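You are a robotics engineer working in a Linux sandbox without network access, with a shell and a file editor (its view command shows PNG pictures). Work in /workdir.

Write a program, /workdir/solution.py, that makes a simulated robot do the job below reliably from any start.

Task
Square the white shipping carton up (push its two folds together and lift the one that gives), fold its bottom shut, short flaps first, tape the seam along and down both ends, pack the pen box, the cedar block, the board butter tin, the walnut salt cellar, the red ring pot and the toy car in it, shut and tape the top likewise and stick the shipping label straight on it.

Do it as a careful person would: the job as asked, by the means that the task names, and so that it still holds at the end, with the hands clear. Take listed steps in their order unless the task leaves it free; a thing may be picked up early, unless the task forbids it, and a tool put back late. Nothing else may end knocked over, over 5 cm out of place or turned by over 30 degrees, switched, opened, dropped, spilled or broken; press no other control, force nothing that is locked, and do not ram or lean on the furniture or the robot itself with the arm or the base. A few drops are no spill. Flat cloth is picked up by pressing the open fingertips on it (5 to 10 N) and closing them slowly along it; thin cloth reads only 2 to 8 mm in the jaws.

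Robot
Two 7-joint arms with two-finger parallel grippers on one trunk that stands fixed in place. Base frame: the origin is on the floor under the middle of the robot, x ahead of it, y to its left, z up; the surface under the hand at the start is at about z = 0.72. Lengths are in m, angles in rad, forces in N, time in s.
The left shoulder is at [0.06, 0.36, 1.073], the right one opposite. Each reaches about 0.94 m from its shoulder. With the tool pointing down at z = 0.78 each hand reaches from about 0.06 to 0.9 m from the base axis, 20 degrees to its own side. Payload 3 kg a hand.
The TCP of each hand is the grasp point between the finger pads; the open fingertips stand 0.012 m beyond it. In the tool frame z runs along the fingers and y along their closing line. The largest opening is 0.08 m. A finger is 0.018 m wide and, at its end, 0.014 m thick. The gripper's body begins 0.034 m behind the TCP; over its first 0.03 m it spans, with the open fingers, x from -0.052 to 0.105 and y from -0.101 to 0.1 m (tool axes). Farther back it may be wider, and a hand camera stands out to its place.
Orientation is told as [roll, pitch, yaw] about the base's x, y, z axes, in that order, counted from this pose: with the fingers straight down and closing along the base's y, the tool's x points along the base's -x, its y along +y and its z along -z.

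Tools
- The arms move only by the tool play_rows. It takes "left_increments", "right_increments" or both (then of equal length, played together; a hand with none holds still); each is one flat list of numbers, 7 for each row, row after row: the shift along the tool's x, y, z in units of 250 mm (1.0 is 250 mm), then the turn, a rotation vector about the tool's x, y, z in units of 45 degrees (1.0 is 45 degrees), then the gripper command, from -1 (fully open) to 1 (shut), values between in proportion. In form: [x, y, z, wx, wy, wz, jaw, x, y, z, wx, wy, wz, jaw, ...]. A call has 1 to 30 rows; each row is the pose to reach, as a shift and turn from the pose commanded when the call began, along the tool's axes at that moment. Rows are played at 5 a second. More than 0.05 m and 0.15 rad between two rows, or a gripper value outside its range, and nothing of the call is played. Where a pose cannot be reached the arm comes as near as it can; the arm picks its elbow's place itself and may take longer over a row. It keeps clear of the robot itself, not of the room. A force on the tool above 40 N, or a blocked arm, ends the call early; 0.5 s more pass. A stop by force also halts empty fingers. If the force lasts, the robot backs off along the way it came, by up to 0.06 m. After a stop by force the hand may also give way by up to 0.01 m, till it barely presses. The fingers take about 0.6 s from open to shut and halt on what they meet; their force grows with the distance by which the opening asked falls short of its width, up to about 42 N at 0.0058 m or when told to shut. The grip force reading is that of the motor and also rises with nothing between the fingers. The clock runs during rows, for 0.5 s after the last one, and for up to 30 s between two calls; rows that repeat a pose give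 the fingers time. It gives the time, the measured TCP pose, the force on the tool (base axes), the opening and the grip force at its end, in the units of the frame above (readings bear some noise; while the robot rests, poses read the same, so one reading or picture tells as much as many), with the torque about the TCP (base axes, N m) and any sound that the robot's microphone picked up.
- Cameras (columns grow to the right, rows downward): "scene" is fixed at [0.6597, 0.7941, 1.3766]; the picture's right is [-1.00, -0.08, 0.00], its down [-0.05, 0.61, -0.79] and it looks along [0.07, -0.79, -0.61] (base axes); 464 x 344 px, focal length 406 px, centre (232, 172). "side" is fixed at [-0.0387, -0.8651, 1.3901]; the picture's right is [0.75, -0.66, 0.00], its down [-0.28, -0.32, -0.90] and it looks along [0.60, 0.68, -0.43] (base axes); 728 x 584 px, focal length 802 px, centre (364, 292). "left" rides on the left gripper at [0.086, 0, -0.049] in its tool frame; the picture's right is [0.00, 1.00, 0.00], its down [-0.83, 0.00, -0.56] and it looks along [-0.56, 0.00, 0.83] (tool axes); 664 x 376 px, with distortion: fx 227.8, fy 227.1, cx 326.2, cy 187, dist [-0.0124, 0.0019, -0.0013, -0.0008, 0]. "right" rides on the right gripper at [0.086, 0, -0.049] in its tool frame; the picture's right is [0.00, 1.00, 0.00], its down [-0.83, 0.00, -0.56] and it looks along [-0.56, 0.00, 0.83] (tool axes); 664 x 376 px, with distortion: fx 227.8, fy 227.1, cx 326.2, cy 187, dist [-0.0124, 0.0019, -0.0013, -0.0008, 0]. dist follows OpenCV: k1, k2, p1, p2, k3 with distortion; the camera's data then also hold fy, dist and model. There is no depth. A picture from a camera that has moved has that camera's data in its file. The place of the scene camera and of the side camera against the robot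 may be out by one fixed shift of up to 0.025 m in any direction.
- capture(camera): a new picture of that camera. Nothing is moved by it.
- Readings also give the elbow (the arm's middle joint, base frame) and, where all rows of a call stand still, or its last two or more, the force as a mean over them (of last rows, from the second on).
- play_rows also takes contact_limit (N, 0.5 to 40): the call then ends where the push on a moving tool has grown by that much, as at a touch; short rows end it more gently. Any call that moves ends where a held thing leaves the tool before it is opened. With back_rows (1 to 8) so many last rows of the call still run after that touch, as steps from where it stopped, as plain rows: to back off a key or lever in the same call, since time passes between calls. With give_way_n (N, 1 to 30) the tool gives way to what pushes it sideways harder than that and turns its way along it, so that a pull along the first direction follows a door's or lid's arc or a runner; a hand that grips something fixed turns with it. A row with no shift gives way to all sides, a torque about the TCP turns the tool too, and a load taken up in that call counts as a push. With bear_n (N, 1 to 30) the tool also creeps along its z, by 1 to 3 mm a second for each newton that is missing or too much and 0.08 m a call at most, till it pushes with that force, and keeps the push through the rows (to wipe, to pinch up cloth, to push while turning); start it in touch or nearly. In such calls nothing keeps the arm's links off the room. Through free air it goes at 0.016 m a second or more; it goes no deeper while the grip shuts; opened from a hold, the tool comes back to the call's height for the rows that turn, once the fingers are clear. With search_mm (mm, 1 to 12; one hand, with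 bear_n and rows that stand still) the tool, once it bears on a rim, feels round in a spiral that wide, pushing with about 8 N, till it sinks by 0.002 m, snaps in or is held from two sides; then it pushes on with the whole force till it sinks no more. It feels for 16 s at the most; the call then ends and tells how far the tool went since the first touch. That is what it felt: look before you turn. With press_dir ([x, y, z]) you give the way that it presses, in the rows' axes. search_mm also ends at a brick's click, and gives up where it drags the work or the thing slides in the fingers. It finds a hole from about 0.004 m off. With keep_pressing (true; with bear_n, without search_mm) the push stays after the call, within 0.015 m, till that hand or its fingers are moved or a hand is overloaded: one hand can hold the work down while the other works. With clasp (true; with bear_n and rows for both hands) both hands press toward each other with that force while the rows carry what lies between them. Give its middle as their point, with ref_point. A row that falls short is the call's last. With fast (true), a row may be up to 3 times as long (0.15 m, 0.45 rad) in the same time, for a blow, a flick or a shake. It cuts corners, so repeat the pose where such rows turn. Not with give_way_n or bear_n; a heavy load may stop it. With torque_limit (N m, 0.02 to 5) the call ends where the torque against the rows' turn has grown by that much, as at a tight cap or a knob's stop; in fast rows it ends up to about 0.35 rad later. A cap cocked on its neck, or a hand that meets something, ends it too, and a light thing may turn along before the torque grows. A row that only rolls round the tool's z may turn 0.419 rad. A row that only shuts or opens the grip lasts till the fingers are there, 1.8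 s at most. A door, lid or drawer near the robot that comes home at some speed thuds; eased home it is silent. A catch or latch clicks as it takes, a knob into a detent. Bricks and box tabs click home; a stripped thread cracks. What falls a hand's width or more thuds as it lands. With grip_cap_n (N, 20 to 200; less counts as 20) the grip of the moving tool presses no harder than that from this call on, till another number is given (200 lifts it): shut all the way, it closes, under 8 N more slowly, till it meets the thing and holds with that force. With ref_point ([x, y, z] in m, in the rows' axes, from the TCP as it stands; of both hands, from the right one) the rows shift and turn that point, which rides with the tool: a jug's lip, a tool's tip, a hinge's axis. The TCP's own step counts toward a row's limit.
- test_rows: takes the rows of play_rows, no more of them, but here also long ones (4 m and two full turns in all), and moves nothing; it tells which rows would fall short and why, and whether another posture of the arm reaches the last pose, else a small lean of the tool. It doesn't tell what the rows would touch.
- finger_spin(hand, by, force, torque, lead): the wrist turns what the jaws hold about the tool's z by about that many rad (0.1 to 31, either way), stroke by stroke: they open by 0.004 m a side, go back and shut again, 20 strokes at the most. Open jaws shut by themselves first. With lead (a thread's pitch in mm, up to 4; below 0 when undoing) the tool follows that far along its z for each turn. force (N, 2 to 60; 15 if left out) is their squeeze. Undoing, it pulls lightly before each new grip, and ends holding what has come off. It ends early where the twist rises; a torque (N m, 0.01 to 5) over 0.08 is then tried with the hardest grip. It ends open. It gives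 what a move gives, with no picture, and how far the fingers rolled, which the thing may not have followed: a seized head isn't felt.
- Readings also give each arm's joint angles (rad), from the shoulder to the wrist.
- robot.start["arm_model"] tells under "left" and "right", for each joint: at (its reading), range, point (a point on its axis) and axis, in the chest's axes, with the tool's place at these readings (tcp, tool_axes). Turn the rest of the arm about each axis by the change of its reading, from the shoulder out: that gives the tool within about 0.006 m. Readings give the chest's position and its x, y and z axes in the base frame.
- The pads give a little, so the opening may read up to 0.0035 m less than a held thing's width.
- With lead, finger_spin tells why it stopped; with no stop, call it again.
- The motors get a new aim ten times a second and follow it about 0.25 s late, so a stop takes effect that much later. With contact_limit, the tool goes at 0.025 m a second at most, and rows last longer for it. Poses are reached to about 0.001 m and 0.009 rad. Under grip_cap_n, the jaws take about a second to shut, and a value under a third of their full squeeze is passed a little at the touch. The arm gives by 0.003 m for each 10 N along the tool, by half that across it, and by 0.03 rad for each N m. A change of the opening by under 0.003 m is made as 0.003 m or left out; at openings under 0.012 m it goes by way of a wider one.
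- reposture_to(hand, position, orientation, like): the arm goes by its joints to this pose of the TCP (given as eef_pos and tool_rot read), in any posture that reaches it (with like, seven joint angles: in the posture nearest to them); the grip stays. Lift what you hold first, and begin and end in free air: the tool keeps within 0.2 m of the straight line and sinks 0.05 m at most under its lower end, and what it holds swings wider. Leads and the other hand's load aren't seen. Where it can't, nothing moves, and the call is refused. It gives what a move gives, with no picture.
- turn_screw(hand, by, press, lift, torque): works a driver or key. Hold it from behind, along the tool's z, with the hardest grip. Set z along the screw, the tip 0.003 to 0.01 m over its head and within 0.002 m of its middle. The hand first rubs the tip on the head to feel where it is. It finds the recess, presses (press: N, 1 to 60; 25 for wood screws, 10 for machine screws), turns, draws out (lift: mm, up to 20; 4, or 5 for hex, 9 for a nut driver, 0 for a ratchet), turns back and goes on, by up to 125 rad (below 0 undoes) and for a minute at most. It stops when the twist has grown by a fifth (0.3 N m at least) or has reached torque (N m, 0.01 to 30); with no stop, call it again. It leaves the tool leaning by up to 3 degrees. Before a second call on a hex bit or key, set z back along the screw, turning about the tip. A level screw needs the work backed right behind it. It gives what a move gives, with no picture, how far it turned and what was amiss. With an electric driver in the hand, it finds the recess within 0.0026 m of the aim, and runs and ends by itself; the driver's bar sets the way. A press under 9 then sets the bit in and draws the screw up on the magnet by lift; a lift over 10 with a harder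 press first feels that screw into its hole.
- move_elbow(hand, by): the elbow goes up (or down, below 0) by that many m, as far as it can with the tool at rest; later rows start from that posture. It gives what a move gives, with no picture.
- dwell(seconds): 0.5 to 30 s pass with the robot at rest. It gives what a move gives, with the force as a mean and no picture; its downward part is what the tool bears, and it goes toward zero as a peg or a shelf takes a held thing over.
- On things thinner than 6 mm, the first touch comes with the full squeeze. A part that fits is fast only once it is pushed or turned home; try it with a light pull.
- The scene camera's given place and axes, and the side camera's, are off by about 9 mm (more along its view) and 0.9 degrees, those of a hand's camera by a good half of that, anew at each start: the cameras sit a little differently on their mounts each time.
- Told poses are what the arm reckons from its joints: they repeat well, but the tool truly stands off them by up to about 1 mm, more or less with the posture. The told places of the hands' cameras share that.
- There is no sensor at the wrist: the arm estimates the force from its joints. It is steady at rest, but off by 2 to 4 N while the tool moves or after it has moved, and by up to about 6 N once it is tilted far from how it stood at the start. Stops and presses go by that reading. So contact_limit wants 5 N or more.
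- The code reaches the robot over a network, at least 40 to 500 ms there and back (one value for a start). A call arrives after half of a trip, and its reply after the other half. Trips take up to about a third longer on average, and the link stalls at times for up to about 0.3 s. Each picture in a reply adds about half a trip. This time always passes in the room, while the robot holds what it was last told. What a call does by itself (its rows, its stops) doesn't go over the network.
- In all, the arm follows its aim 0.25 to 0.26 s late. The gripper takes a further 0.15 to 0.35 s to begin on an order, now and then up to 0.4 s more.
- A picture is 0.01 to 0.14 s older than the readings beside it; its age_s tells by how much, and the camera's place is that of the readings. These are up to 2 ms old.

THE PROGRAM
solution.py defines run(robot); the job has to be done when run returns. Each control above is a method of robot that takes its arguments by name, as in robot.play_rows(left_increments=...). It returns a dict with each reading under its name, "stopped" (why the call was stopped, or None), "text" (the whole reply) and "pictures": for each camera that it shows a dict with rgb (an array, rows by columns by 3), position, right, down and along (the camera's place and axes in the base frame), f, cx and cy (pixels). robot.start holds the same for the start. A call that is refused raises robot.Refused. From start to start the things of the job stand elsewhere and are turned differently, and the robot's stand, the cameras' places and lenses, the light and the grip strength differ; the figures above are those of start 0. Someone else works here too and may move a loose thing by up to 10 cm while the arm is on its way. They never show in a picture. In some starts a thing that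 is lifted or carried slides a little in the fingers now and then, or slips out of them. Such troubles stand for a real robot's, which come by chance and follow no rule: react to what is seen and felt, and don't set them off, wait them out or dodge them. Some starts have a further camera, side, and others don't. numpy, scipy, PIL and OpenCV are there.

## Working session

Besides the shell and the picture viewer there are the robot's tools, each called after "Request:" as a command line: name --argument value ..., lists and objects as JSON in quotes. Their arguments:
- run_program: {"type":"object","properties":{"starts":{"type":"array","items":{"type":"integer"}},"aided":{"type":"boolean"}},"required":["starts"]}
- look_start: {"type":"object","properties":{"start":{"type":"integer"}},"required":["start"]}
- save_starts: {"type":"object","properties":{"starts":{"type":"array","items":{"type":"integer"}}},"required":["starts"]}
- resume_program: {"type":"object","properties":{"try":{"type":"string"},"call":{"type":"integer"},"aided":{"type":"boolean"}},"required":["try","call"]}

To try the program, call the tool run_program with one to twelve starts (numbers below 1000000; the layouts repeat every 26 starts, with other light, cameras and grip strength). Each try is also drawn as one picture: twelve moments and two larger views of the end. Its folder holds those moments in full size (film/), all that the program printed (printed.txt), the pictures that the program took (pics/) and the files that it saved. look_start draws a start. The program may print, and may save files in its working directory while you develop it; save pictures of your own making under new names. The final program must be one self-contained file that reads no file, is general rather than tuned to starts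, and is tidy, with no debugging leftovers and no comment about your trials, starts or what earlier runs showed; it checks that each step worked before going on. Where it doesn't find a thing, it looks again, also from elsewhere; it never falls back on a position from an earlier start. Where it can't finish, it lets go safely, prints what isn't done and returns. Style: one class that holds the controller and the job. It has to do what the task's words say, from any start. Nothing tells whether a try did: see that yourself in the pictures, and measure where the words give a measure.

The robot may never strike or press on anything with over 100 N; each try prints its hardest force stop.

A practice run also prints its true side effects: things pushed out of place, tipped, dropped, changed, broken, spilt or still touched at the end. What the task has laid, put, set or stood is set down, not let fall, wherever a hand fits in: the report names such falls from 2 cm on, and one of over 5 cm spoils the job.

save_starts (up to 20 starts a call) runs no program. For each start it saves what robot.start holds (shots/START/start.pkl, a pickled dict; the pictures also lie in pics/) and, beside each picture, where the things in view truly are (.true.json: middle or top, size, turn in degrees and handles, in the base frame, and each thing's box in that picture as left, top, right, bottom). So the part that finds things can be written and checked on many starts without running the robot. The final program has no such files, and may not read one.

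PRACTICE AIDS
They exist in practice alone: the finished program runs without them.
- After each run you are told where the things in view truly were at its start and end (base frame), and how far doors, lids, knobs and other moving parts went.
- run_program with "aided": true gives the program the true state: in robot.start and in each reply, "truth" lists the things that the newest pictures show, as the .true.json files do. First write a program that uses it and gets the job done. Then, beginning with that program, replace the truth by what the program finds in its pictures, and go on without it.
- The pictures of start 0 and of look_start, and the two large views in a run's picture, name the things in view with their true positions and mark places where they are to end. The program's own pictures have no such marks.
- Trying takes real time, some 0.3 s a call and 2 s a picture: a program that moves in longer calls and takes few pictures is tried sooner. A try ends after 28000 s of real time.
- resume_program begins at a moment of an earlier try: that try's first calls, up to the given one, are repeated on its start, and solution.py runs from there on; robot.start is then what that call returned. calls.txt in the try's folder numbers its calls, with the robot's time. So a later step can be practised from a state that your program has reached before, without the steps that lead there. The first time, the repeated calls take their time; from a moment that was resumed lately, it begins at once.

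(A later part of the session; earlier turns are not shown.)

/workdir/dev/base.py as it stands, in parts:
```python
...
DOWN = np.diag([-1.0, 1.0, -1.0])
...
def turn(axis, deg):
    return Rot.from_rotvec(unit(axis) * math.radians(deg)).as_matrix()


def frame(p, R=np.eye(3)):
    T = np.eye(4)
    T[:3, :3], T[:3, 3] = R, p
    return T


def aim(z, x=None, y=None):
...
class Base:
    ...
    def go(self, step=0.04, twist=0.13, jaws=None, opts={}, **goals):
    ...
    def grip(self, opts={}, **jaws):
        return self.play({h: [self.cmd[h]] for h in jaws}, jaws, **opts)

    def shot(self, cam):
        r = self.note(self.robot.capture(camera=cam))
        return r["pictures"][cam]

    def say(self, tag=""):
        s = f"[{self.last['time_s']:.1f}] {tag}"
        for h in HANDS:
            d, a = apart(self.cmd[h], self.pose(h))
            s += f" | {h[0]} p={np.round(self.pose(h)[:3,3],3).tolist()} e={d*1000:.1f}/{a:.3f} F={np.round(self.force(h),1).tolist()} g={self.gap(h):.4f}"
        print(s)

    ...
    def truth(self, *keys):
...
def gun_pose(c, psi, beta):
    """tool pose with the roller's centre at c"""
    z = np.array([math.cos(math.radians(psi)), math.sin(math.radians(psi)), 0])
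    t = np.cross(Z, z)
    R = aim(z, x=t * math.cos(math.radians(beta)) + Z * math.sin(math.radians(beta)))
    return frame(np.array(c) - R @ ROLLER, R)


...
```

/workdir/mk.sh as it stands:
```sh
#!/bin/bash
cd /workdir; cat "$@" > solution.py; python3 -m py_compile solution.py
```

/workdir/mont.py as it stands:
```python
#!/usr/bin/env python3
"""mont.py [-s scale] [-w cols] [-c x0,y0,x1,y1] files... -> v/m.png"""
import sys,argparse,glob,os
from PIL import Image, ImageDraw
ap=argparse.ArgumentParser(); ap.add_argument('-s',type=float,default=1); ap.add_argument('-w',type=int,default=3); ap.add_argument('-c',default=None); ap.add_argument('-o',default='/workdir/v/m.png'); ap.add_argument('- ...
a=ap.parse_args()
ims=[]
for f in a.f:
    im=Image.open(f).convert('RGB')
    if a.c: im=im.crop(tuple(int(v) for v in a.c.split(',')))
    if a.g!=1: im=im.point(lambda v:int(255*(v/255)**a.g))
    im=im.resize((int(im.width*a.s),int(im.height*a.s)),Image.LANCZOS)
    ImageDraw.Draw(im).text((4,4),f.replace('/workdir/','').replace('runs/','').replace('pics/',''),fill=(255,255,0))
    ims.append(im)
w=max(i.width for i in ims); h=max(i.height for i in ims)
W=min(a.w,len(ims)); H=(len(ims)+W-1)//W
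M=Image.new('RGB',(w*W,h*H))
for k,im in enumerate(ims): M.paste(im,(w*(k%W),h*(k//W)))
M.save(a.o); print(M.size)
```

Request:
resume_program --try "017_start9" --call 127 --aided true

```text
start 9: the program ran to its end; ended at 228 s after 20 calls; force stops 0; side effects: none; picture: runs/021_start9/film.png
truly, at the start (base frame, m): white shipping carton middle [0.74, -0.035, 0.722], turned -90.0 degrees; pen box middle [0.887, 0.225, 0.747], turned -89.0 degrees; white shipping carton inside top [0.695, -0.035, 0.808], turned -90.0 degrees; cedar block middle [0.72, 0.181, 0.746], turned -93.0 degrees; board butter tin middle [0.805, 0.273, 0.748], turned -90.0 degrees; walnut salt cellar middle [0.805, 0.179, 0.753], turned -90.0 degrees; red ring pot middle [0.72, 0.275, 0.752], turned -90.0 degrees; toy car middle [0.645, 0.225, 0.752], turned -86.0 degrees; shipping label middle [0.924, -0.32, 0.795], turned -90.0 degrees; white shipping carton back bottom flap middle [0.646, -0.205, 0.732], turned to 0.0 degrees (shut 90.0, open 0.0); white shipping carton right bottom flap middle [0.65, -0.24, 0.725], turned to -0.0 degrees (shut 90.0, open 0.0); white shipping carton back wall middle [0.74, -0.205, 0.732], turned to 178.0 degrees (shut 90.0, open 0.0); white shipping carton right wall middle [0.74, -0.24, 0.725], turned to 2.0 degrees (shut 90.0, open 0.0); white shipping carton front bottom flap middle [0.646, -0.035, 0.722], turned to 0.0 degrees (shut 90.0, open 0.0); order board middle [0.765, 0.225, 0.727], turned -90.0 degrees; white shipping carton left bottom flap middle [0.65, 0.0, 0.729], turned to 0.0 degrees (shut 90.0, open 0.0)
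truly, at the end (base frame, m): white shipping carton middle [0.657, -0.203, 0.856], turned -20.0 degrees; pen box middle [0.887, 0.225, 0.747], turned -89.0 degrees; cedar block middle [0.72, 0.181, 0.746], turned -93.0 degrees; board butter tin middle [0.805, 0.273, 0.748], turned -90.0 degrees; walnut salt cellar middle [0.805, 0.18, 0.753], turned -90.0 degrees; red ring pot middle [0.72, 0.275, 0.752], turned -90.0 degrees; toy car middle [0.645, 0.225, 0.752], turned -86.0 degrees; shipping label middle [0.924, -0.32, 0.795], turned -90.0 degrees; white shipping carton back bottom flap middle [0.707, -0.069, 0.938], turned to 45.0 degrees (shut 90.0, open 0.0); white shipping carton front bottom flap middle [0.666, -0.178, 0.941], turned to 38.8 degrees (shut 90.0, open 0.0); white shipping carton left bottom flap middle [0.613, -0.095, 0.906], turned to 86.6 degrees (shut 90.0, open 0.0); white shipping carton right bottom flap middle [0.761, -0.149, 0.905], turned to 87.2 degrees (shut 90.0, open 0.0); white shipping carton back wall middle [0.717, -0.04, 0.856], turned to 90.4 degrees (shut 90.0, open 0.0); white shipping carton left wall middle [0.572, -0.08, 0.856], turned to 89.6 degrees (shut 90.0, open 0.0); white shipping carton right wall middle [0.801, -0.164, 0.856], turned to 89.6 degrees (shut 90.0, open 0.0); white shipping carton back top flap middle [0.717, -0.041, 0.763], turned to 1.0 degrees (shut 90.0, open 0.0)
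truly, parts that move: white shipping carton back bottom flap turns from 90 (shut) to 0 (open) degrees: 0 at the start, -0.2 to 90.3 on the way, 45 at the end; white shipping carton right bottom flap turns from 90 (shut) to 0 (open) degrees: -0 at the start, -0 to 91.1 on the way, 87.2 at the end; white shipping carton back wall turns from 90 (shut) to 0 (open) degrees: 178 at the start, 90.3 to 178 on the way, 90.4 at the end; white shipping carton right wall turns from 90 (shut) to 0 (open) degrees: 2 at the start, 2 to 89.7 on the way, 89.6 at the end; white shipping carton front bottom flap turns from 90 (shut) to 0 (open) degrees: 0 at the start, -0.1 to 90.2 on the way, 38.8 at the end; white shipping carton left bottom flap turns from 90 (shut) to 0 (open) degrees: 0 at the start, 0 to 91.2 on the way, 86.6 at the end; white shipping carton left wall turns from 90 (shut) to 0 (open) degrees: 87.5 at the start, 87.5 to 89.7 on the way, 89.6 at the end; white shipping carton back top flap turns from 90 (shut) to 0 (open) degrees: 1 at the start, 1 to 1 on the way, 1 at the end
, 0.916] e=0.3/0.003 F=[-0.9, -1.1, 4.8] g=0.0794 | r p=[0.645, -0.209, 1.015] e=0.7/0.006 F=[-1.2, 0.6, -1.0] g=0.0605
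   T: C [0.65, -0.201, 0.856] yaw -20.0 tilt 90; baW=92; bbf=-0; fbf=-0; in [0.68, -0.12, 0.901]; lbf=91; leW=88; rbf=91; riW=88
[205.9] edge | l p=[0.693, -0.078, 0.916] e=0.3/0.005 F=[0.1, -1.7, 4.3] g=0.0794 | r p=[0.645, -0.209, 1.002] e=3.0/0.006 F=[-1.9, 2.8, 6.5] g=0.0605
   T: C [0.65, -0.201, 0.856] yaw -20.0 tilt 90; baW=92; bbf=-0; fbf=-0; in [0.68, -0.12, 0.901]; lbf=91; leW=88; rbf=91; riW=88
[208.4] 40 | l p=[0.693, -0.078, 0.916] e=0.4/0.005 F=[0.1, -1.2, 4.5] g=0.0796 | r p=[0.664, -0.159, 0.985] e=3.8/0.005 F=[-0.5, 0.3, 5.6] g=0.0606
   T: C [0.651, -0.201, 0.856] yaw -20.0 tilt 90; baW=92; bbf=-0; fbf=38; in [0.681, -0.12, 0.901]; lbf=91; leW=88; rbf=91; riW=88
[212.0] left out | l p=[0.71, -0.03, 1.029] e=0.4/0.007 F=[-1.1, -3.0, 0.0] g=0.0605 | r p=[0.664, -0.158, 0.985] e=3.4/0.005 F=[-0.3, 0.1, 5.0] g=0.0605
   T: C [0.651, -0.201, 0.856] yaw -20.0 tilt 90; baW=92; bbf=-0; fbf=38; in [0.681, -0.12, 0.901]; lbf=89; leW=88; rbf=84; riW=88
[214.4] 90 | l p=[0.71, -0.03, 1.028] e=1.2/0.009 F=[-0.9, -3.1, 0.6] g=0.0605 | r p=[0.675, -0.127, 0.923] e=2.6/0.005 F=[-2.1, 0.7, 6.6] g=0.0605
   T: C [0.651, -0.201, 0.856] yaw -20.0 tilt 90; baW=92; bbf=-0; fbf=90; in [0.681, -0.119, 0.901]; lbf=90; leW=88; rbf=90; riW=88
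[218.5] rel | l p=[0.71, -0.03, 1.028] e=1.3/0.010 F=[-0.5, -2.6, 0.4] g=0.0605 | r p=[0.611, -0.303, 1.05] e=0.1/0.006 F=[-2.0, 0.9, -0.1] g=0.0605
   T: C [0.651, -0.201, 0.856] yaw -20.0 tilt 90; baW=92; bbf=-0; fbf=44; in [0.681, -0.119, 0.901]; lbf=89; leW=88; rbf=85; riW=88
[220.6] edge | l p=[0.71, -0.03, 1.004] e=4.8/0.004 F=[-0.1, -2.3, 12.6] g=0.0605 | r p=[0.611, -0.303, 1.05] e=0.8/0.006 F=[-0.8, 0.3, 1.1] g=0.0605
   T: C [0.651, -0.201, 0.856] yaw -20.0 tilt 90; baW=92; bbf=-0; fbf=44; in [0.681, -0.119, 0.901]; lbf=89; leW=88; rbf=85; riW=88
[224.9] 90 | l p=[0.681, -0.111, 0.924] e=3.0/0.007 F=[0.2, -3.8, 8.0] g=0.0605 | r p=[0.611, -0.302, 1.05] e=0.6/0.006 F=[-0.8, 0.9, -0.7] g=0.0605
   T: C [0.657, -0.203, 0.856] yaw -20.0 tilt 90; baW=90; bbf=90; fbf=39; in [0.687, -0.121, 0.901]; lbf=90; leW=90; rbf=90; riW=90
[227.5] rel | l p=[0.692, -0.081, 1.03] e=1.5/0.007 F=[0.9, -3.3, -1.1] g=0.0605 | r p=[0.611, -0.303, 1.05] e=0.3/0.006 F=[-0.4, 0.8, -0.4] g=0.0605
   T: C [0.657, -0.203, 0.856] yaw -20.0 tilt 90; baW=90; bbf=45; fbf=39; in [0.686, -0.122, 0.901]; lbf=87; leW=90; rbf=87; riW=90
```

```bash
cd /workdir; tail -1 runs/021_start9/calls.txt
cat > dev/e9.py <<'E'
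def run(robot):
    b = Base(robot)
    def st(t='',cam='side'):
        b.say(t); b.shot(cam); b.truth('tape')
    c=np.array([0.6865,-0.1215,0.907]); u=turn(Z,-20)@X; v=turn(Z,-20)@Y
    def up(T,h): return frame(T[:3,3]+Z*h,T[:3,:3])
    R=turn(v,-15)@aim(-Z,x=-u)
    S=frame(c-0.08*u+Z*0.015,R)
    G=frame([0.737,-0.467,0.749],DOWN)
    b.go(left=[up(b.cmd['left'],0.03),up(S,0.11),up(S,0.07)],right=[up(G,0.25),up(G,0.1)],jaws=dict(left=0.08,right=0.06))
    for h,g in ((0.045,0.08),(0.03,0.06),(0.015,0.046),(0.004,0.04),(-0.003,0.04)):
        b.go(left=up(S,h),step=0.004,jaws=dict(left=g)); st(h)
    b.go(right=G,step=0.02); b.grip(right=0,opts=dict(grip_cap_n=200)); b.grip(right=0)
    b.go(right=[up(G,0.02)],step=0.004); b.go(right=[up(G,0.25)],step=0.02); st('gun')
    def Q(uu,h,beta): return gun_pose(c+uu*u+h*Z,70,beta)
    b.go(right=[frame([0.72,-0.40,1.12],turn(Z,30)@turn(Y,-20)@turn(X,45)@DOWN),Q(0.17,0.05,92),Q(0.16,-0.05,95)],twist=0.1); st('pre'); b.shot('right'); b.shot('scene')
    print(b.last['right_joint angles'])
    for uu in (0.145,0.14,0.137,0.134,0.131):
        b.go(right=Q(uu,-0.05,95),step=0.003); b.say(uu)
    st('touch'); b.shot('right')
E
./mk.sh dev/base.py dev/e9.py
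```

```text
147 227.6 s capture
```

Request:
resume_program --try "021_start9" --call 147 --aided true

```text
start 9: the program ran to its end; ended at 263 s after 29 calls; force stops 0; side effects: wj carton back bottom is still touched; wj carton front bottom is still touched; wj gun is still touched; picture: runs/022_start9/film.png
truly, at the start (base frame, m): white shipping carton middle [0.74, -0.035, 0.722], turned -90.0 degrees; pen box middle [0.887, 0.225, 0.747], turned -89.0 degrees; white shipping carton inside top [0.695, -0.035, 0.808], turned -90.0 degrees; cedar block middle [0.72, 0.181, 0.746], turned -93.0 degrees; board butter tin middle [0.805, 0.273, 0.748], turned -90.0 degrees; walnut salt cellar middle [0.805, 0.179, 0.753], turned -90.0 degrees; red ring pot middle [0.72, 0.275, 0.752], turned -90.0 degrees; toy car middle [0.645, 0.225, 0.752], turned -86.0 degrees; shipping label middle [0.924, -0.32, 0.795], turned -90.0 degrees; white shipping carton back bottom flap middle [0.646, -0.205, 0.732], turned to 0.0 degrees (shut 90.0, open 0.0); white shipping carton right bottom flap middle [0.65, -0.24, 0.725], turned to -0.0 degrees (shut 90.0, open 0.0); white shipping carton back wall middle [0.74, -0.205, 0.732], turned to 178.0 degrees (shut 90.0, open 0.0); white shipping carton right wall middle [0.74, -0.24, 0.725], turned to 2.0 degrees (shut 90.0, open 0.0); white shipping carton front bottom flap middle [0.646, -0.035, 0.722], turned to 0.0 degrees (shut 90.0, open 0.0); order board middle [0.765, 0.225, 0.727], turned -90.0 degrees; white shipping carton left bottom flap middle [0.65, 0.0, 0.729], turned to 0.0 degrees (shut 90.0, open 0.0)
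truly, at the end (base frame, m): white shipping carton middle [0.657, -0.203, 0.857], turned -20.0 degrees; pen box middle [0.887, 0.225, 0.747], turned -89.0 degrees; white shipping carton inside top [0.686, -0.121, 0.901], turned -20.0 degrees; cedar block middle [0.72, 0.181, 0.746], turned -93.0 degrees; board butter tin middle [0.805, 0.273, 0.748], turned -90.0 degrees; walnut salt cellar middle [0.805, 0.18, 0.753], turned -90.0 degrees; red ring pot middle [0.72, 0.275, 0.752], turned -90.0 degrees; toy car middle [0.645, 0.225, 0.752], turned -86.0 degrees; shipping label middle [0.924, -0.32, 0.795], turned -90.0 degrees; white shipping carton left bottom flap middle [0.613, -0.094, 0.903], turned to 89.7 degrees (shut 90.0, open 0.0); red tape gun middle [0.874, -0.177, 0.995], turned 81.0 degrees; white shipping carton left wall middle [0.572, -0.079, 0.856], turned to 89.8 degrees (shut 90.0, open 0.0); white shipping carton front bottom flap middle [0.671, -0.162, 0.908], turned to 89.5 degrees (shut 90.0, open 0.0); white shipping carton back bottom flap middle [0.702, -0.08, 0.907], turned to 89.7 degrees (shut 90.0, open 0.0); white shipping carton back wall middle [0.716, -0.04, 0.857], turned to 90.2 degrees (shut 90.0, open 0.0); white shipping carton right bottom flap middle [0.76, -0.148, 0.904], turned to 89.7 degrees (shut 90.0, open 0.0)
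truly, parts that move: white shipping carton back bottom flap turns from 90 (shut) to 0 (open) degrees: 0 at the start, -0.2 to 90.3 on the way, 89.7 at the end; white shipping carton right bottom flap turns from 90 (shut) to 0 (open) degrees: -0 at the start, -0 to 91.1 on the way, 89.7 at the end; white shipping carton back wall turns from 90 (shut) to 0 (open) degrees: 178 at the start, 90.1 to 178 on the way, 90.2 at the end; white shipping carton right wall turns from 90 (shut) to 0 (open) degrees: 2 at the start, 2 to 89.7 on the way, 89.6 at the end; white shipping carton front bottom flap turns from 90 (shut) to 0 (open) degrees: 0 at the start, -0.1 to 90.2 on the way, 89.5 at the end; white shipping carton left bottom flap turns from 90 (shut) to 0 (open) degrees: 0 at the start, 0 to 91.2 on the way, 89.7 at the end; white shipping carton left wall turns from 90 (shut) to 0 (open) degrees: 87.5 at the start, 87.5 to 89.9 on the way, 89.8 at the end
 -0.45, 0.749] yaw 0.0 tilt 0
[239.5] 0.004 | l p=[0.612, -0.095, 0.931] e=4.8/0.004 F=[-4.5, -1.6, 12.6] g=0.0390 | r p=[0.737, -0.467, 0.85] e=0.5/0.005 F=[-0.4, 1.0, -0.4] g=0.0605
   T: C [0.657, -0.203, 0.856] yaw -20.0 tilt 90; baW=90; bbf=83; fbf=83; in [0.687, -0.121, 0.901]; lbf=89; leW=90; rbf=89; red tape gun [0.77, -0.45, 0.749] yaw 0.0 tilt 0
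[240.5] -0.003 | l p=[0.611, -0.095, 0.925] e=5.7/0.007 F=[-1.8, -3.2, 12.7] g=0.0387 | r p=[0.737, -0.467, 0.85] e=0.5/0.005 F=[0.2, 0.9, -1.0] g=0.0605
   T: C [0.657, -0.203, 0.856] yaw -20.0 tilt 90; baW=90; bbf=89; fbf=89; in [0.687, -0.122, 0.901]; lbf=90; leW=90; rbf=90; red tape gun [0.77, -0.45, 0.749] yaw 0.0 tilt 0
[248.8] gun | l p=[0.611, -0.095, 0.924] e=4.5/0.006 F=[-1.3, -3.2, 10.1] g=0.0389 | r p=[0.737, -0.467, 0.999] e=0.5/0.004 F=[-0.7, -1.4, -5.7] g=0.0220
   T: C [0.657, -0.203, 0.856] yaw -20.0 tilt 90; baW=90; bbf=90; fbf=90; in [0.687, -0.122, 0.901]; lbf=90; leW=90; rbf=90; red tape gun [0.77, -0.45, 0.999] yaw 0.0 tilt 0
[257.8] pre | l p=[0.611, -0.095, 0.923] e=4.4/0.006 F=[-2.4, -3.3, 10.5] g=0.0391 | r p=[0.882, -0.192, 1.028] e=0.9/0.002 F=[-1.1, 0.2, -2.5] g=0.0220
   T: C [0.657, -0.203, 0.856] yaw -20.0 tilt 90; baW=90; bbf=90; fbf=90; in [0.687, -0.122, 0.901]; lbf=90; leW=90; rbf=90; red tape gun [0.9, -0.186, 0.996] yaw 84.0 tilt 109
[-0.248, 1.0, 0.436, 1.127, 1.429, 1.094, 1.117]
[259.8] 0.145 | l p=[0.611, -0.095, 0.924] e=4.5/0.006 F=[-3.0, -2.9, 11.0] g=0.0391 | r p=[0.868, -0.187, 1.027] e=0.9/0.003 F=[-1.9, 0.7, -3.3] g=0.0220
[260.8] 0.14 | l p=[0.611, -0.095, 0.924] e=4.5/0.006 F=[-2.6, -2.9, 10.8] g=0.0391 | r p=[0.863, -0.185, 1.028] e=1.0/0.003 F=[-1.0, 0.1, -1.7] g=0.0220
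[261.5] 0.137 | l p=[0.611, -0.095, 0.924] e=4.5/0.006 F=[-2.3, -3.3, 10.4] g=0.0391 | r p=[0.86, -0.184, 1.028] e=0.8/0.002 F=[-1.1, 0.4, -4.2] g=0.0220
[262.5] 0.134 | l p=[0.611, -0.095, 0.923] e=4.4/0.006 F=[-2.7, -3.1, 10.7] g=0.0391 | r p=[0.858, -0.184, 1.027] e=0.7/0.006 F=[-0.7, 0.3, -1.9] g=0.0220
[263.3] 0.131 | l p=[0.611, -0.095, 0.924] e=4.5/0.006 F=[-4.0, -2.3, 10.9] g=0.0391 | r p=[0.855, -0.183, 1.028] e=0.5/0.019 F=[1.4, -1.4, -3.1] g=0.0220
[263.3] touch | l p=[0.611, -0.095, 0.924] e=4.5/0.006 F=[-4.0, -2.3, 10.9] g=0.0391 | r p=[0.855, -0.183, 1.028] e=0.5/0.019 F=[1.4, -1.4, -3.1] g=0.0220
   T: C [0.657, -0.203, 0.857] yaw -20.0 tilt 90; baW=90; bbf=90; fbf=90; in [0.686, -0.121, 0.901]; lbf=90; leW=90; rbf=90; red tape gun [0.874, -0.177, 0.995] yaw 81.0 tilt 109
```

```bash
cd /workdir; tail -1 runs/022_start9/calls.txt; python3 mont.py -w 3 -s 0.9 $(ls runs/022_start9/pics/*.png | tail -5)
```

```text
176 263.4 s capture
(1965, 1050)
```

View /workdir/v/m.png

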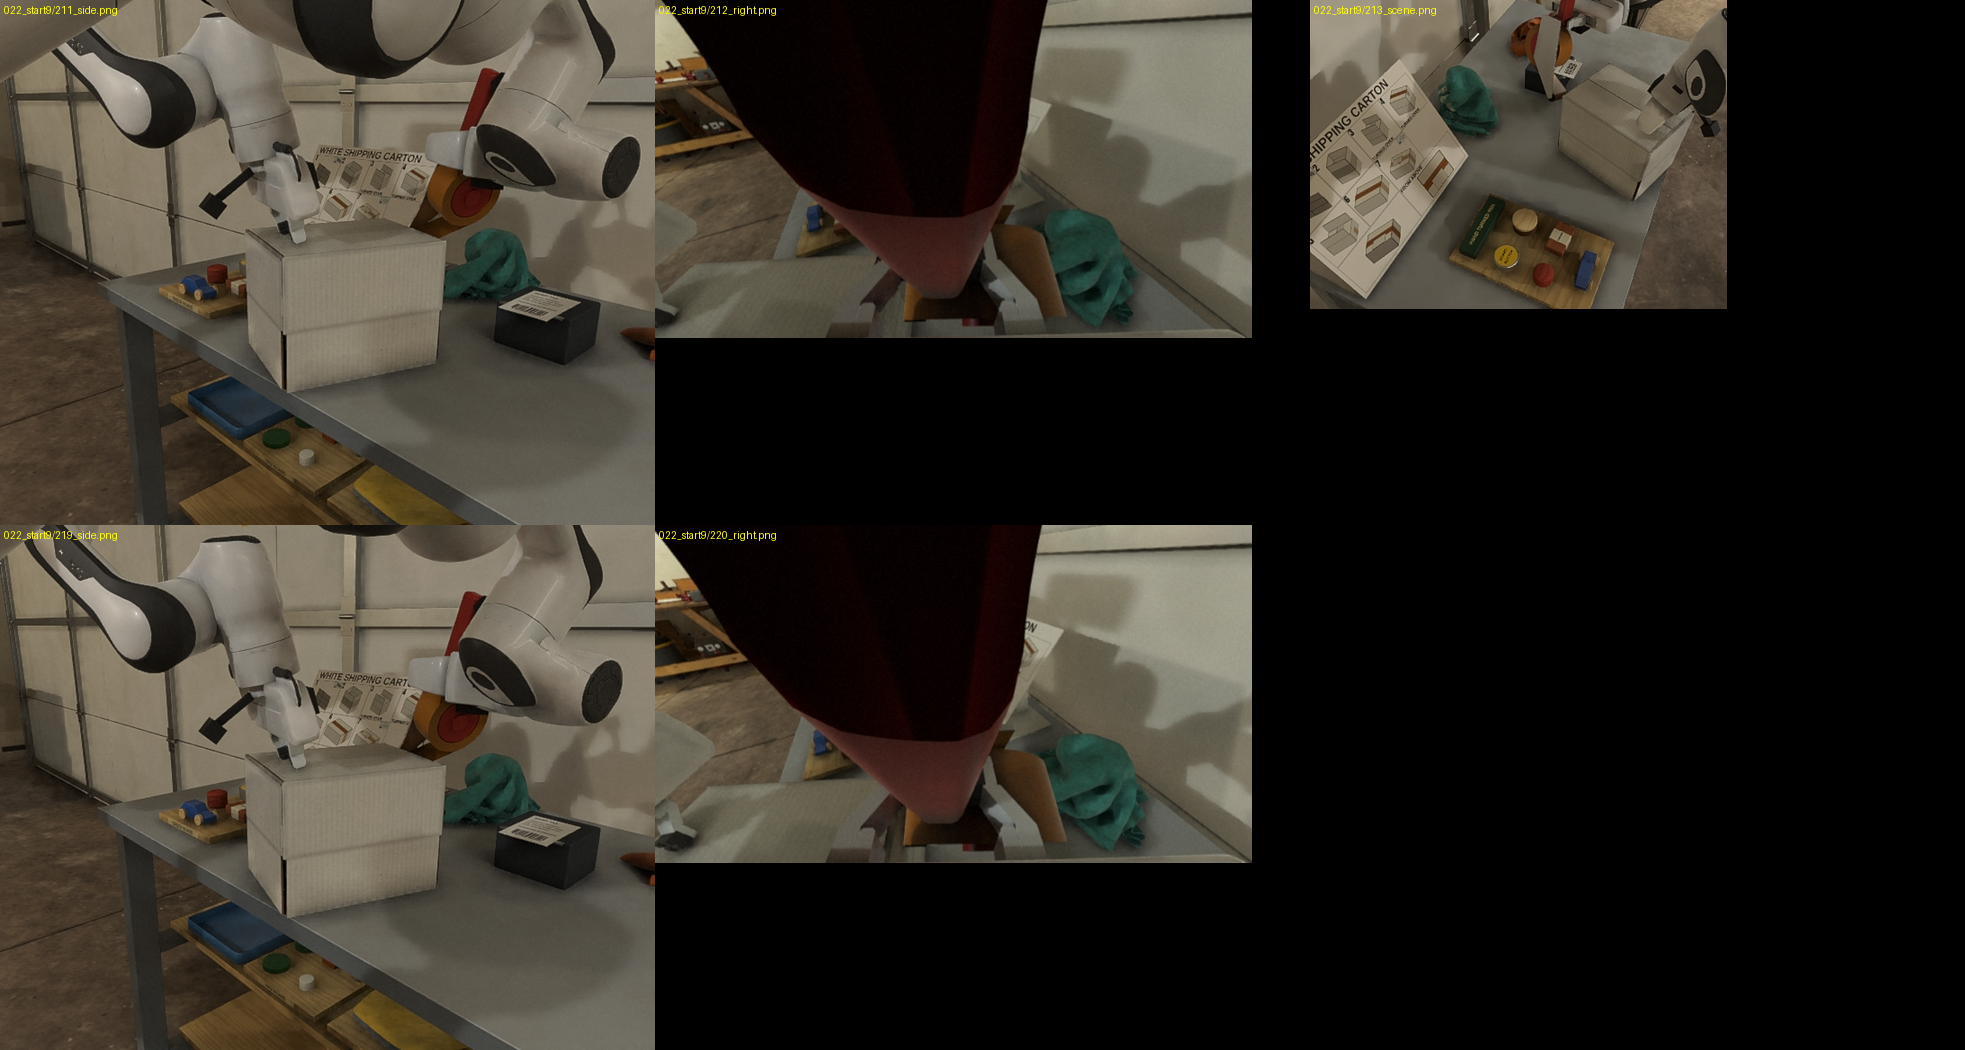

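```bash
cd /workdir; sed -n 1,14p runs/022_start9/calls.txt | tr '\n' ';'; tail -30 runs/022_start9/calls.txt | head -16 | tr '\n' ';'
cat > dev/e10.py <<'E'
def run(robot):
    b = Base(robot)
    def st(t='',cam='side'):
        b.say(t); b.shot(cam); b.truth('tape')
    c=np.array([0.6865,-0.1215,0.907]); u=turn(Z,-20)@X; v=turn(Z,-20)@Y
    def up(T,h): return frame(T[:3,3]+Z*h,T[:3,:3])
    K=frame([0,0,0],turn(Y,-17))
    G=frame([0.737,-0.467,0.749],DOWN)@K
    b.go(right=up(G,0.05),jaws=dict(right=0.05))
    b.go(right=G,step=0.01); b.say('at'); b.grip(right=0,opts=dict(grip_cap_n=200)); b.grip(right=0)
    b.go(right=[up(G,0.02)],step=0.004); b.go(right=[up(G,0.25)],step=0.02); st('gun')
    def Q(uu,h,beta): return gun_pose(c+uu*u+h*Z,70,beta)@K
    b.go(right=[frame([0.72,-0.40,1.12],turn(Z,30)@turn(Y,-20)@turn(X,45)@DOWN)@K,Q(0.17,0.05,92),Q(0.16,-0.05,95)],twist=0.1); st('pre')
    print(b.last['right_joint angles'])
    for uu in (0.145,0.14,0.137,0.134,0.131):
        b.go(right=Q(uu,-0.05,95),step=0.003); b.say(uu)
    st('touch','scene')
    for h in (-0.04,-0.025,-0.01,0.0):
        b.go(right=Q(0.131,h,95),step=0.003); b.say(h)
    st('up','scene')
    def C(a,r=0.008): return Q(0.123+r*math.cos(math.radians(a)),0.002+r*math.sin(math.radians(a)),95-a*15/90)
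    b.go(right=[C(a) for a in (0,20,45,70,90)],step=0.003); st('corner','scene')
    for uu in (0.11,0.09,0.07,0.05):
        b.go(right=Q(uu,0.010,80),step=0.004); b.say(uu)
    st('top','scene'); b.shot('side'); b.shot('left')
E
./mk.sh dev/base.py dev/e10.py
```

```text
1 4.0 s play_rows;2 6.5 s play_rows;3 7.6 s play_rows;4 9.0 s play_rows;5 9.8 s play_rows;6 11.5 s play_rows;7 12.5 s play_rows;8 12.6 s capture;9 13.6 s play_rows;10 13.6 s capture;11 14.6 s play_rows;12 14.6 s capture;13 15.7 s play_rows;14 15.8 s capture;147 227.6 s capture;148 233.4 s play_rows;149 235.3 s play_rows;150 235.4 s capture;151 236.8 s play_rows;152 236.8 s capture;153 238.2 s play_rows;154 238.3 s capture;155 239.5 s play_rows;156 239.5 s capture;157 240.5 s play_rows;158 240.6 s capture;159 242.2 s play_rows;160 243.3 s play_rows;161 244.1 s play_rows;162 245.8 s play_rows;
```

Request:
resume_program --try "022_start9" --call 158 --aided true

```text
start 9: the program ran to its end; ended at 283 s after 30 calls; force stops 0; side effects: wj carton back bottom is still touched; wj carton front bottom is still touched; wj gun is still touched; picture: runs/023_start9/film.png
truly, at the start (base frame, m): white shipping carton middle [0.74, -0.035, 0.722], turned -90.0 degrees; pen box middle [0.887, 0.225, 0.747], turned -89.0 degrees; white shipping carton inside top [0.695, -0.035, 0.808], turned -90.0 degrees; cedar block middle [0.72, 0.181, 0.746], turned -93.0 degrees; board butter tin middle [0.805, 0.273, 0.748], turned -90.0 degrees; walnut salt cellar middle [0.805, 0.179, 0.753], turned -90.0 degrees; red ring pot middle [0.72, 0.275, 0.752], turned -90.0 degrees; toy car middle [0.645, 0.225, 0.752], turned -86.0 degrees; shipping label middle [0.924, -0.32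, 0.795], turned -90.0 degrees; white shipping carton back bottom flap middle [0.646, -0.205, 0.732], turned to 0.0 degrees (shut 90.0, open 0.0); white shipping carton right bottom flap middle [0.65, -0.24, 0.725], turned to -0.0 degrees (shut 90.0, open 0.0); white shipping carton back wall middle [0.74, -0.205, 0.732], turned to 178.0 degrees (shut 90.0, open 0.0); white shipping carton right wall middle [0.74, -0.24, 0.725], turned to 2.0 degrees (shut 90.0, open 0.0); white shipping carton front bottom flap middle [0.646, -0.035, 0.722], turned to 0.0 degrees (shut 90.0, open 0.0); order board middle [0.765, 0.225, 0.727], turned -90.0 degrees; white shipping carton left bottom flap middle [0.65, 0.0, 0.729], turned to 0.0 degrees (shut 90.0, open 0.0)
truly, at the end (base frame, m): white shipping carton middle [0.656, -0.203, 0.856], turned -20.0 degrees; pen box middle [0.887, 0.225, 0.747], turned -89.0 degrees; white shipping carton inside top [0.686, -0.122, 0.901], turned -20.0 degrees; cedar block middle [0.72, 0.181, 0.746], turned -93.0 degrees; board butter tin middle [0.805, 0.273, 0.748], turned -90.0 degrees; walnut salt cellar middle [0.805, 0.18, 0.753], turned -90.0 degrees; red ring pot middle [0.72, 0.275, 0.752], turned -90.0 degrees; toy car middle [0.645, 0.225, 0.752], turned -86.0 degrees; shipping label middle [0.924, -0.32, 0.795], turned -90.0 degrees; white shipping carton left bottom flap middle [0.613, -0.094, 0.903], turned to 90.0 degrees (shut 90.0, open 0.0); red tape gun middle [0.757, -0.147, 1.069], turned -16.0 degrees; white shipping carton left wall middle [0.572, -0.079, 0.856], turned to 89.8 degrees (shut 90.0, open 0.0); white shipping carton front bottom flap middle [0.671, -0.162, 0.907], turned to 90.3 degrees (shut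 90.0, open 0.0); white shipping carton back bottom flap middle [0.702, -0.081, 0.907], turned to 90.2 degrees (shut 90.0, open 0.0); white shipping carton back wall middle [0.716, -0.04, 0.856], turned to 90.2 degrees (shut 90.0, open 0.0); white shipping carton right bottom flap middle [0.76, -0.149, 0.903], turned to 90.0 degrees (shut 90.0, open 0.0)
truly, parts that move: white shipping carton back bottom flap turns from 90 (shut) to 0 (open) degrees: 0 at the start, 0 to 90.2 on the way, 90.2 at the end; white shipping carton right bottom flap turns from 90 (shut) to 0 (open) degrees: -0 at the start, -0 to 90 on the way, 90 at the end; white shipping carton back wall turns from 90 (shut) to 0 (open) degrees: 178 at the start, 90.1 to 178 on the way, 90.2 at the end; white shipping carton right wall turns from 90 (shut) to 0 (open) degrees: 2 at the start, 2 to 89.6 on the way, 89.6 at the end; white shipping carton front bottom flap turns from 90 (shut) to 0 (open) degrees: 0 at the start, 0 to 90.3 on the way, 90.3 at the end; white shipping carton left bottom flap turns from 90 (shut) to 0 (open) degrees: 0 at the start, 0 to 90 on the way, 90 at the end; white shipping carton left wall turns from 90 (shut) to 0 (open) degrees: 89.6 at the start, 89.6 to 89.9 on the way, 89.8 at the end; white shipping carton back top flap turns from 90 (shut) to 0 (open) degrees: 1 at the start, 1 to 1 on the way, 1 at the end
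 0.4, -3.0] g=0.0220
   T: C [0.657, -0.203, 0.857] yaw -20.0 tilt 90; baW=90; bbf=90; fbf=90; in [0.686, -0.122, 0.901]; lbf=90; leW=90; rbf=90; red tape gun [0.87, -0.188, 0.994] yaw 139.0 tilt 91
[266.3] -0.04 | l p=[0.611, -0.094, 0.924] e=0.9/0.002 F=[-3.1, -2.1, 11.3] g=0.0391 | r p=[0.856, -0.184, 1.038] e=0.9/0.018 F=[1.8, -1.6, -3.9] g=0.0220
[267.9] -0.025 | l p=[0.611, -0.094, 0.924] e=0.8/0.002 F=[-3.2, -2.1, 11.2] g=0.0391 | r p=[0.856, -0.184, 1.052] e=1.0/0.018 F=[0.6, -0.8, -3.4] g=0.0220
[269.4] -0.01 | l p=[0.611, -0.094, 0.924] e=1.0/0.002 F=[-3.3, -1.9, 11.1] g=0.0391 | r p=[0.855, -0.184, 1.068] e=0.6/0.018 F=[0.2, 0.3, -3.8] g=0.0220
[270.8] 0.0 | l p=[0.611, -0.094, 0.924] e=1.0/0.002 F=[-3.1, -2.1, 10.9] g=0.0391 | r p=[0.855, -0.183, 1.077] e=0.8/0.016 F=[1.9, -0.5, -3.4] g=0.0220
[270.8] up | l p=[0.611, -0.094, 0.924] e=1.0/0.002 F=[-3.1, -2.1, 10.9] g=0.0391 | r p=[0.855, -0.183, 1.077] e=0.8/0.016 F=[1.9, -0.5, -3.4] g=0.0220
   T: C [0.656, -0.203, 0.857] yaw -20.0 tilt 90; baW=90; bbf=90; fbf=90; in [0.686, -0.122, 0.901]; lbf=90; leW=90; rbf=90; red tape gun [0.87, -0.188, 1.044] yaw 140.0 tilt 91
TEXT ['heard: rip']
[275.8] corner | l p=[0.611, -0.094, 0.923] e=1.1/0.003 F=[-3.1, -2.1, 10.9] g=0.0391 | r p=[0.805, -0.165, 1.095] e=0.3/0.010 F=[1.9, -1.5, -1.9] g=0.0220
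   T: C [0.656, -0.203, 0.856] yaw -20.0 tilt 90; baW=90; bbf=90; fbf=90; in [0.686, -0.122, 0.901]; lbf=90; leW=90; rbf=90; red tape gun [0.827, -0.172, 1.066] yaw -14.0 tilt 91
[277.3] 0.11 | l p=[0.611, -0.095, 0.923] e=1.6/0.003 F=[-1.8, -3.4, 9.0] g=0.0393 | r p=[0.792, -0.16, 1.098] e=3.5/0.003 F=[-2.0, -0.1, 4.0] g=0.0220
TEXT ['heard: rip']
[279.0] 0.09 | l p=[0.611, -0.095, 0.923] e=1.6/0.003 F=[-1.8, -3.4, 9.3] g=0.0393 | r p=[0.773, -0.153, 1.098] e=3.8/0.005 F=[-1.4, -0.1, 5.3] g=0.0220
TEXT ['heard: rip']
[280.8] 0.07 | l p=[0.611, -0.095, 0.923] e=1.6/0.003 F=[-2.2, -3.0, 9.6] g=0.0393 | r p=[0.754, -0.147, 1.098] e=3.6/0.003 F=[-1.1, -1.1, 5.0] g=0.0220
TEXT ['heard: rip']
[282.5] 0.05 | l p=[0.611, -0.095, 0.923] e=1.6/0.004 F=[-1.9, -3.3, 9.1] g=0.0393 | r p=[0.735, -0.14, 1.098] e=3.6/0.004 F=[-1.3, 1.0, 4.6] g=0.0220
[282.5] top | l p=[0.611, -0.095, 0.923] e=1.6/0.004 F=[-1.9, -3.3, 9.1] g=0.0393 | r p=[0.735, -0.14, 1.098] e=3.6/0.004 F=[-1.3, 1.0, 4.6] g=0.0220
   T: C [0.656, -0.203, 0.856] yaw -20.0 tilt 90; baW=90; bbf=90; fbf=90; in [0.686, -0.122, 0.901]; lbf=90; leW=90; rbf=90; red tape gun [0.757, -0.147, 1.069] yaw -15.0 tilt 91
```

```bash
cd /workdir; tail -1 runs/023_start9/calls.txt; head -14 runs/023_start9/printed.txt | cut -c1-20,95-220; F=($(ls runs/023_start9/pics/*.png | tail -6)); python3 mont.py -w 4 -s 3 -g 0.7 -c 230,0,400,170 ${F[@]:0:4} -o v/a.png;  python3 mont.py -w 2 -s 1.3 -g 0.7 ${F[@]:4:2} -o v/m0.png; python3 mont.py -w 1 v/a.png v/m0.png
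```

```text
188 282.8 s capture
[243.5] at | l p=[0., -0.467, 0.748] e=0.7/0.007 F=[-1.3, -1.2, 0.0] g=0.0504
[250.7] gun | l p=[06, -0.467, 0.998] e=1.8/0.004 F=[-1.5, -0.7, -5.2] g=0.0220
   T: C [0.657, -0.2.901]; lbf=90; leW=90; rbf=90; red tape gun [0.769, -0.45, 0.998] yaw 0.0 tilt 0
[259.6] pre | l p=[02, -0.193, 1.029] e=1.0/0.008 F=[-2.0, 0.8, -3.0] g=0.0220
   T: C [0.657, -0.2.901]; lbf=90; leW=90; rbf=90; red tape gun [0.896, -0.197, 0.995] yaw 142.0 tilt 92
[-0.157, 0.929, 0.31
[261.5] 0.145 | l p=868, -0.188, 1.028] e=0.6/0.006 F=[-1.2, 0.6, -3.4] g=0.0220
[262.4] 0.14 | l p=[63, -0.186, 1.028] e=0.5/0.007 F=[-1.3, 0.2, -2.1] g=0.0220
[263.2] 0.137 | l p=86, -0.186, 1.028] e=0.7/0.004 F=[-0.4, -1.1, -4.0] g=0.0220
[264.1] 0.134 | l p=858, -0.184, 1.028] e=0.4/0.011 F=[0.0, 0.4, -2.2] g=0.0220
[264.9] 0.131 | l p=856, -0.184, 1.028] e=1.0/0.020 F=[2.4, 0.4, -3.0] g=0.0220
[264.9] touch | l p=856, -0.184, 1.028] e=1.0/0.020 F=[2.4, 0.4, -3.0] g=0.0220
   T: C [0.657, -0.2.901]; lbf=90; leW=90; rbf=90; red tape gun [0.87, -0.188, 0.994] yaw 139.0 tilt 91
[266.3] -0.04 | l p=856, -0.184, 1.038] e=0.9/0.018 F=[1.8, -1.6, -3.9] g=0.0220
(2040, 510)
(1892, 759)
(2040, 1518)
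```

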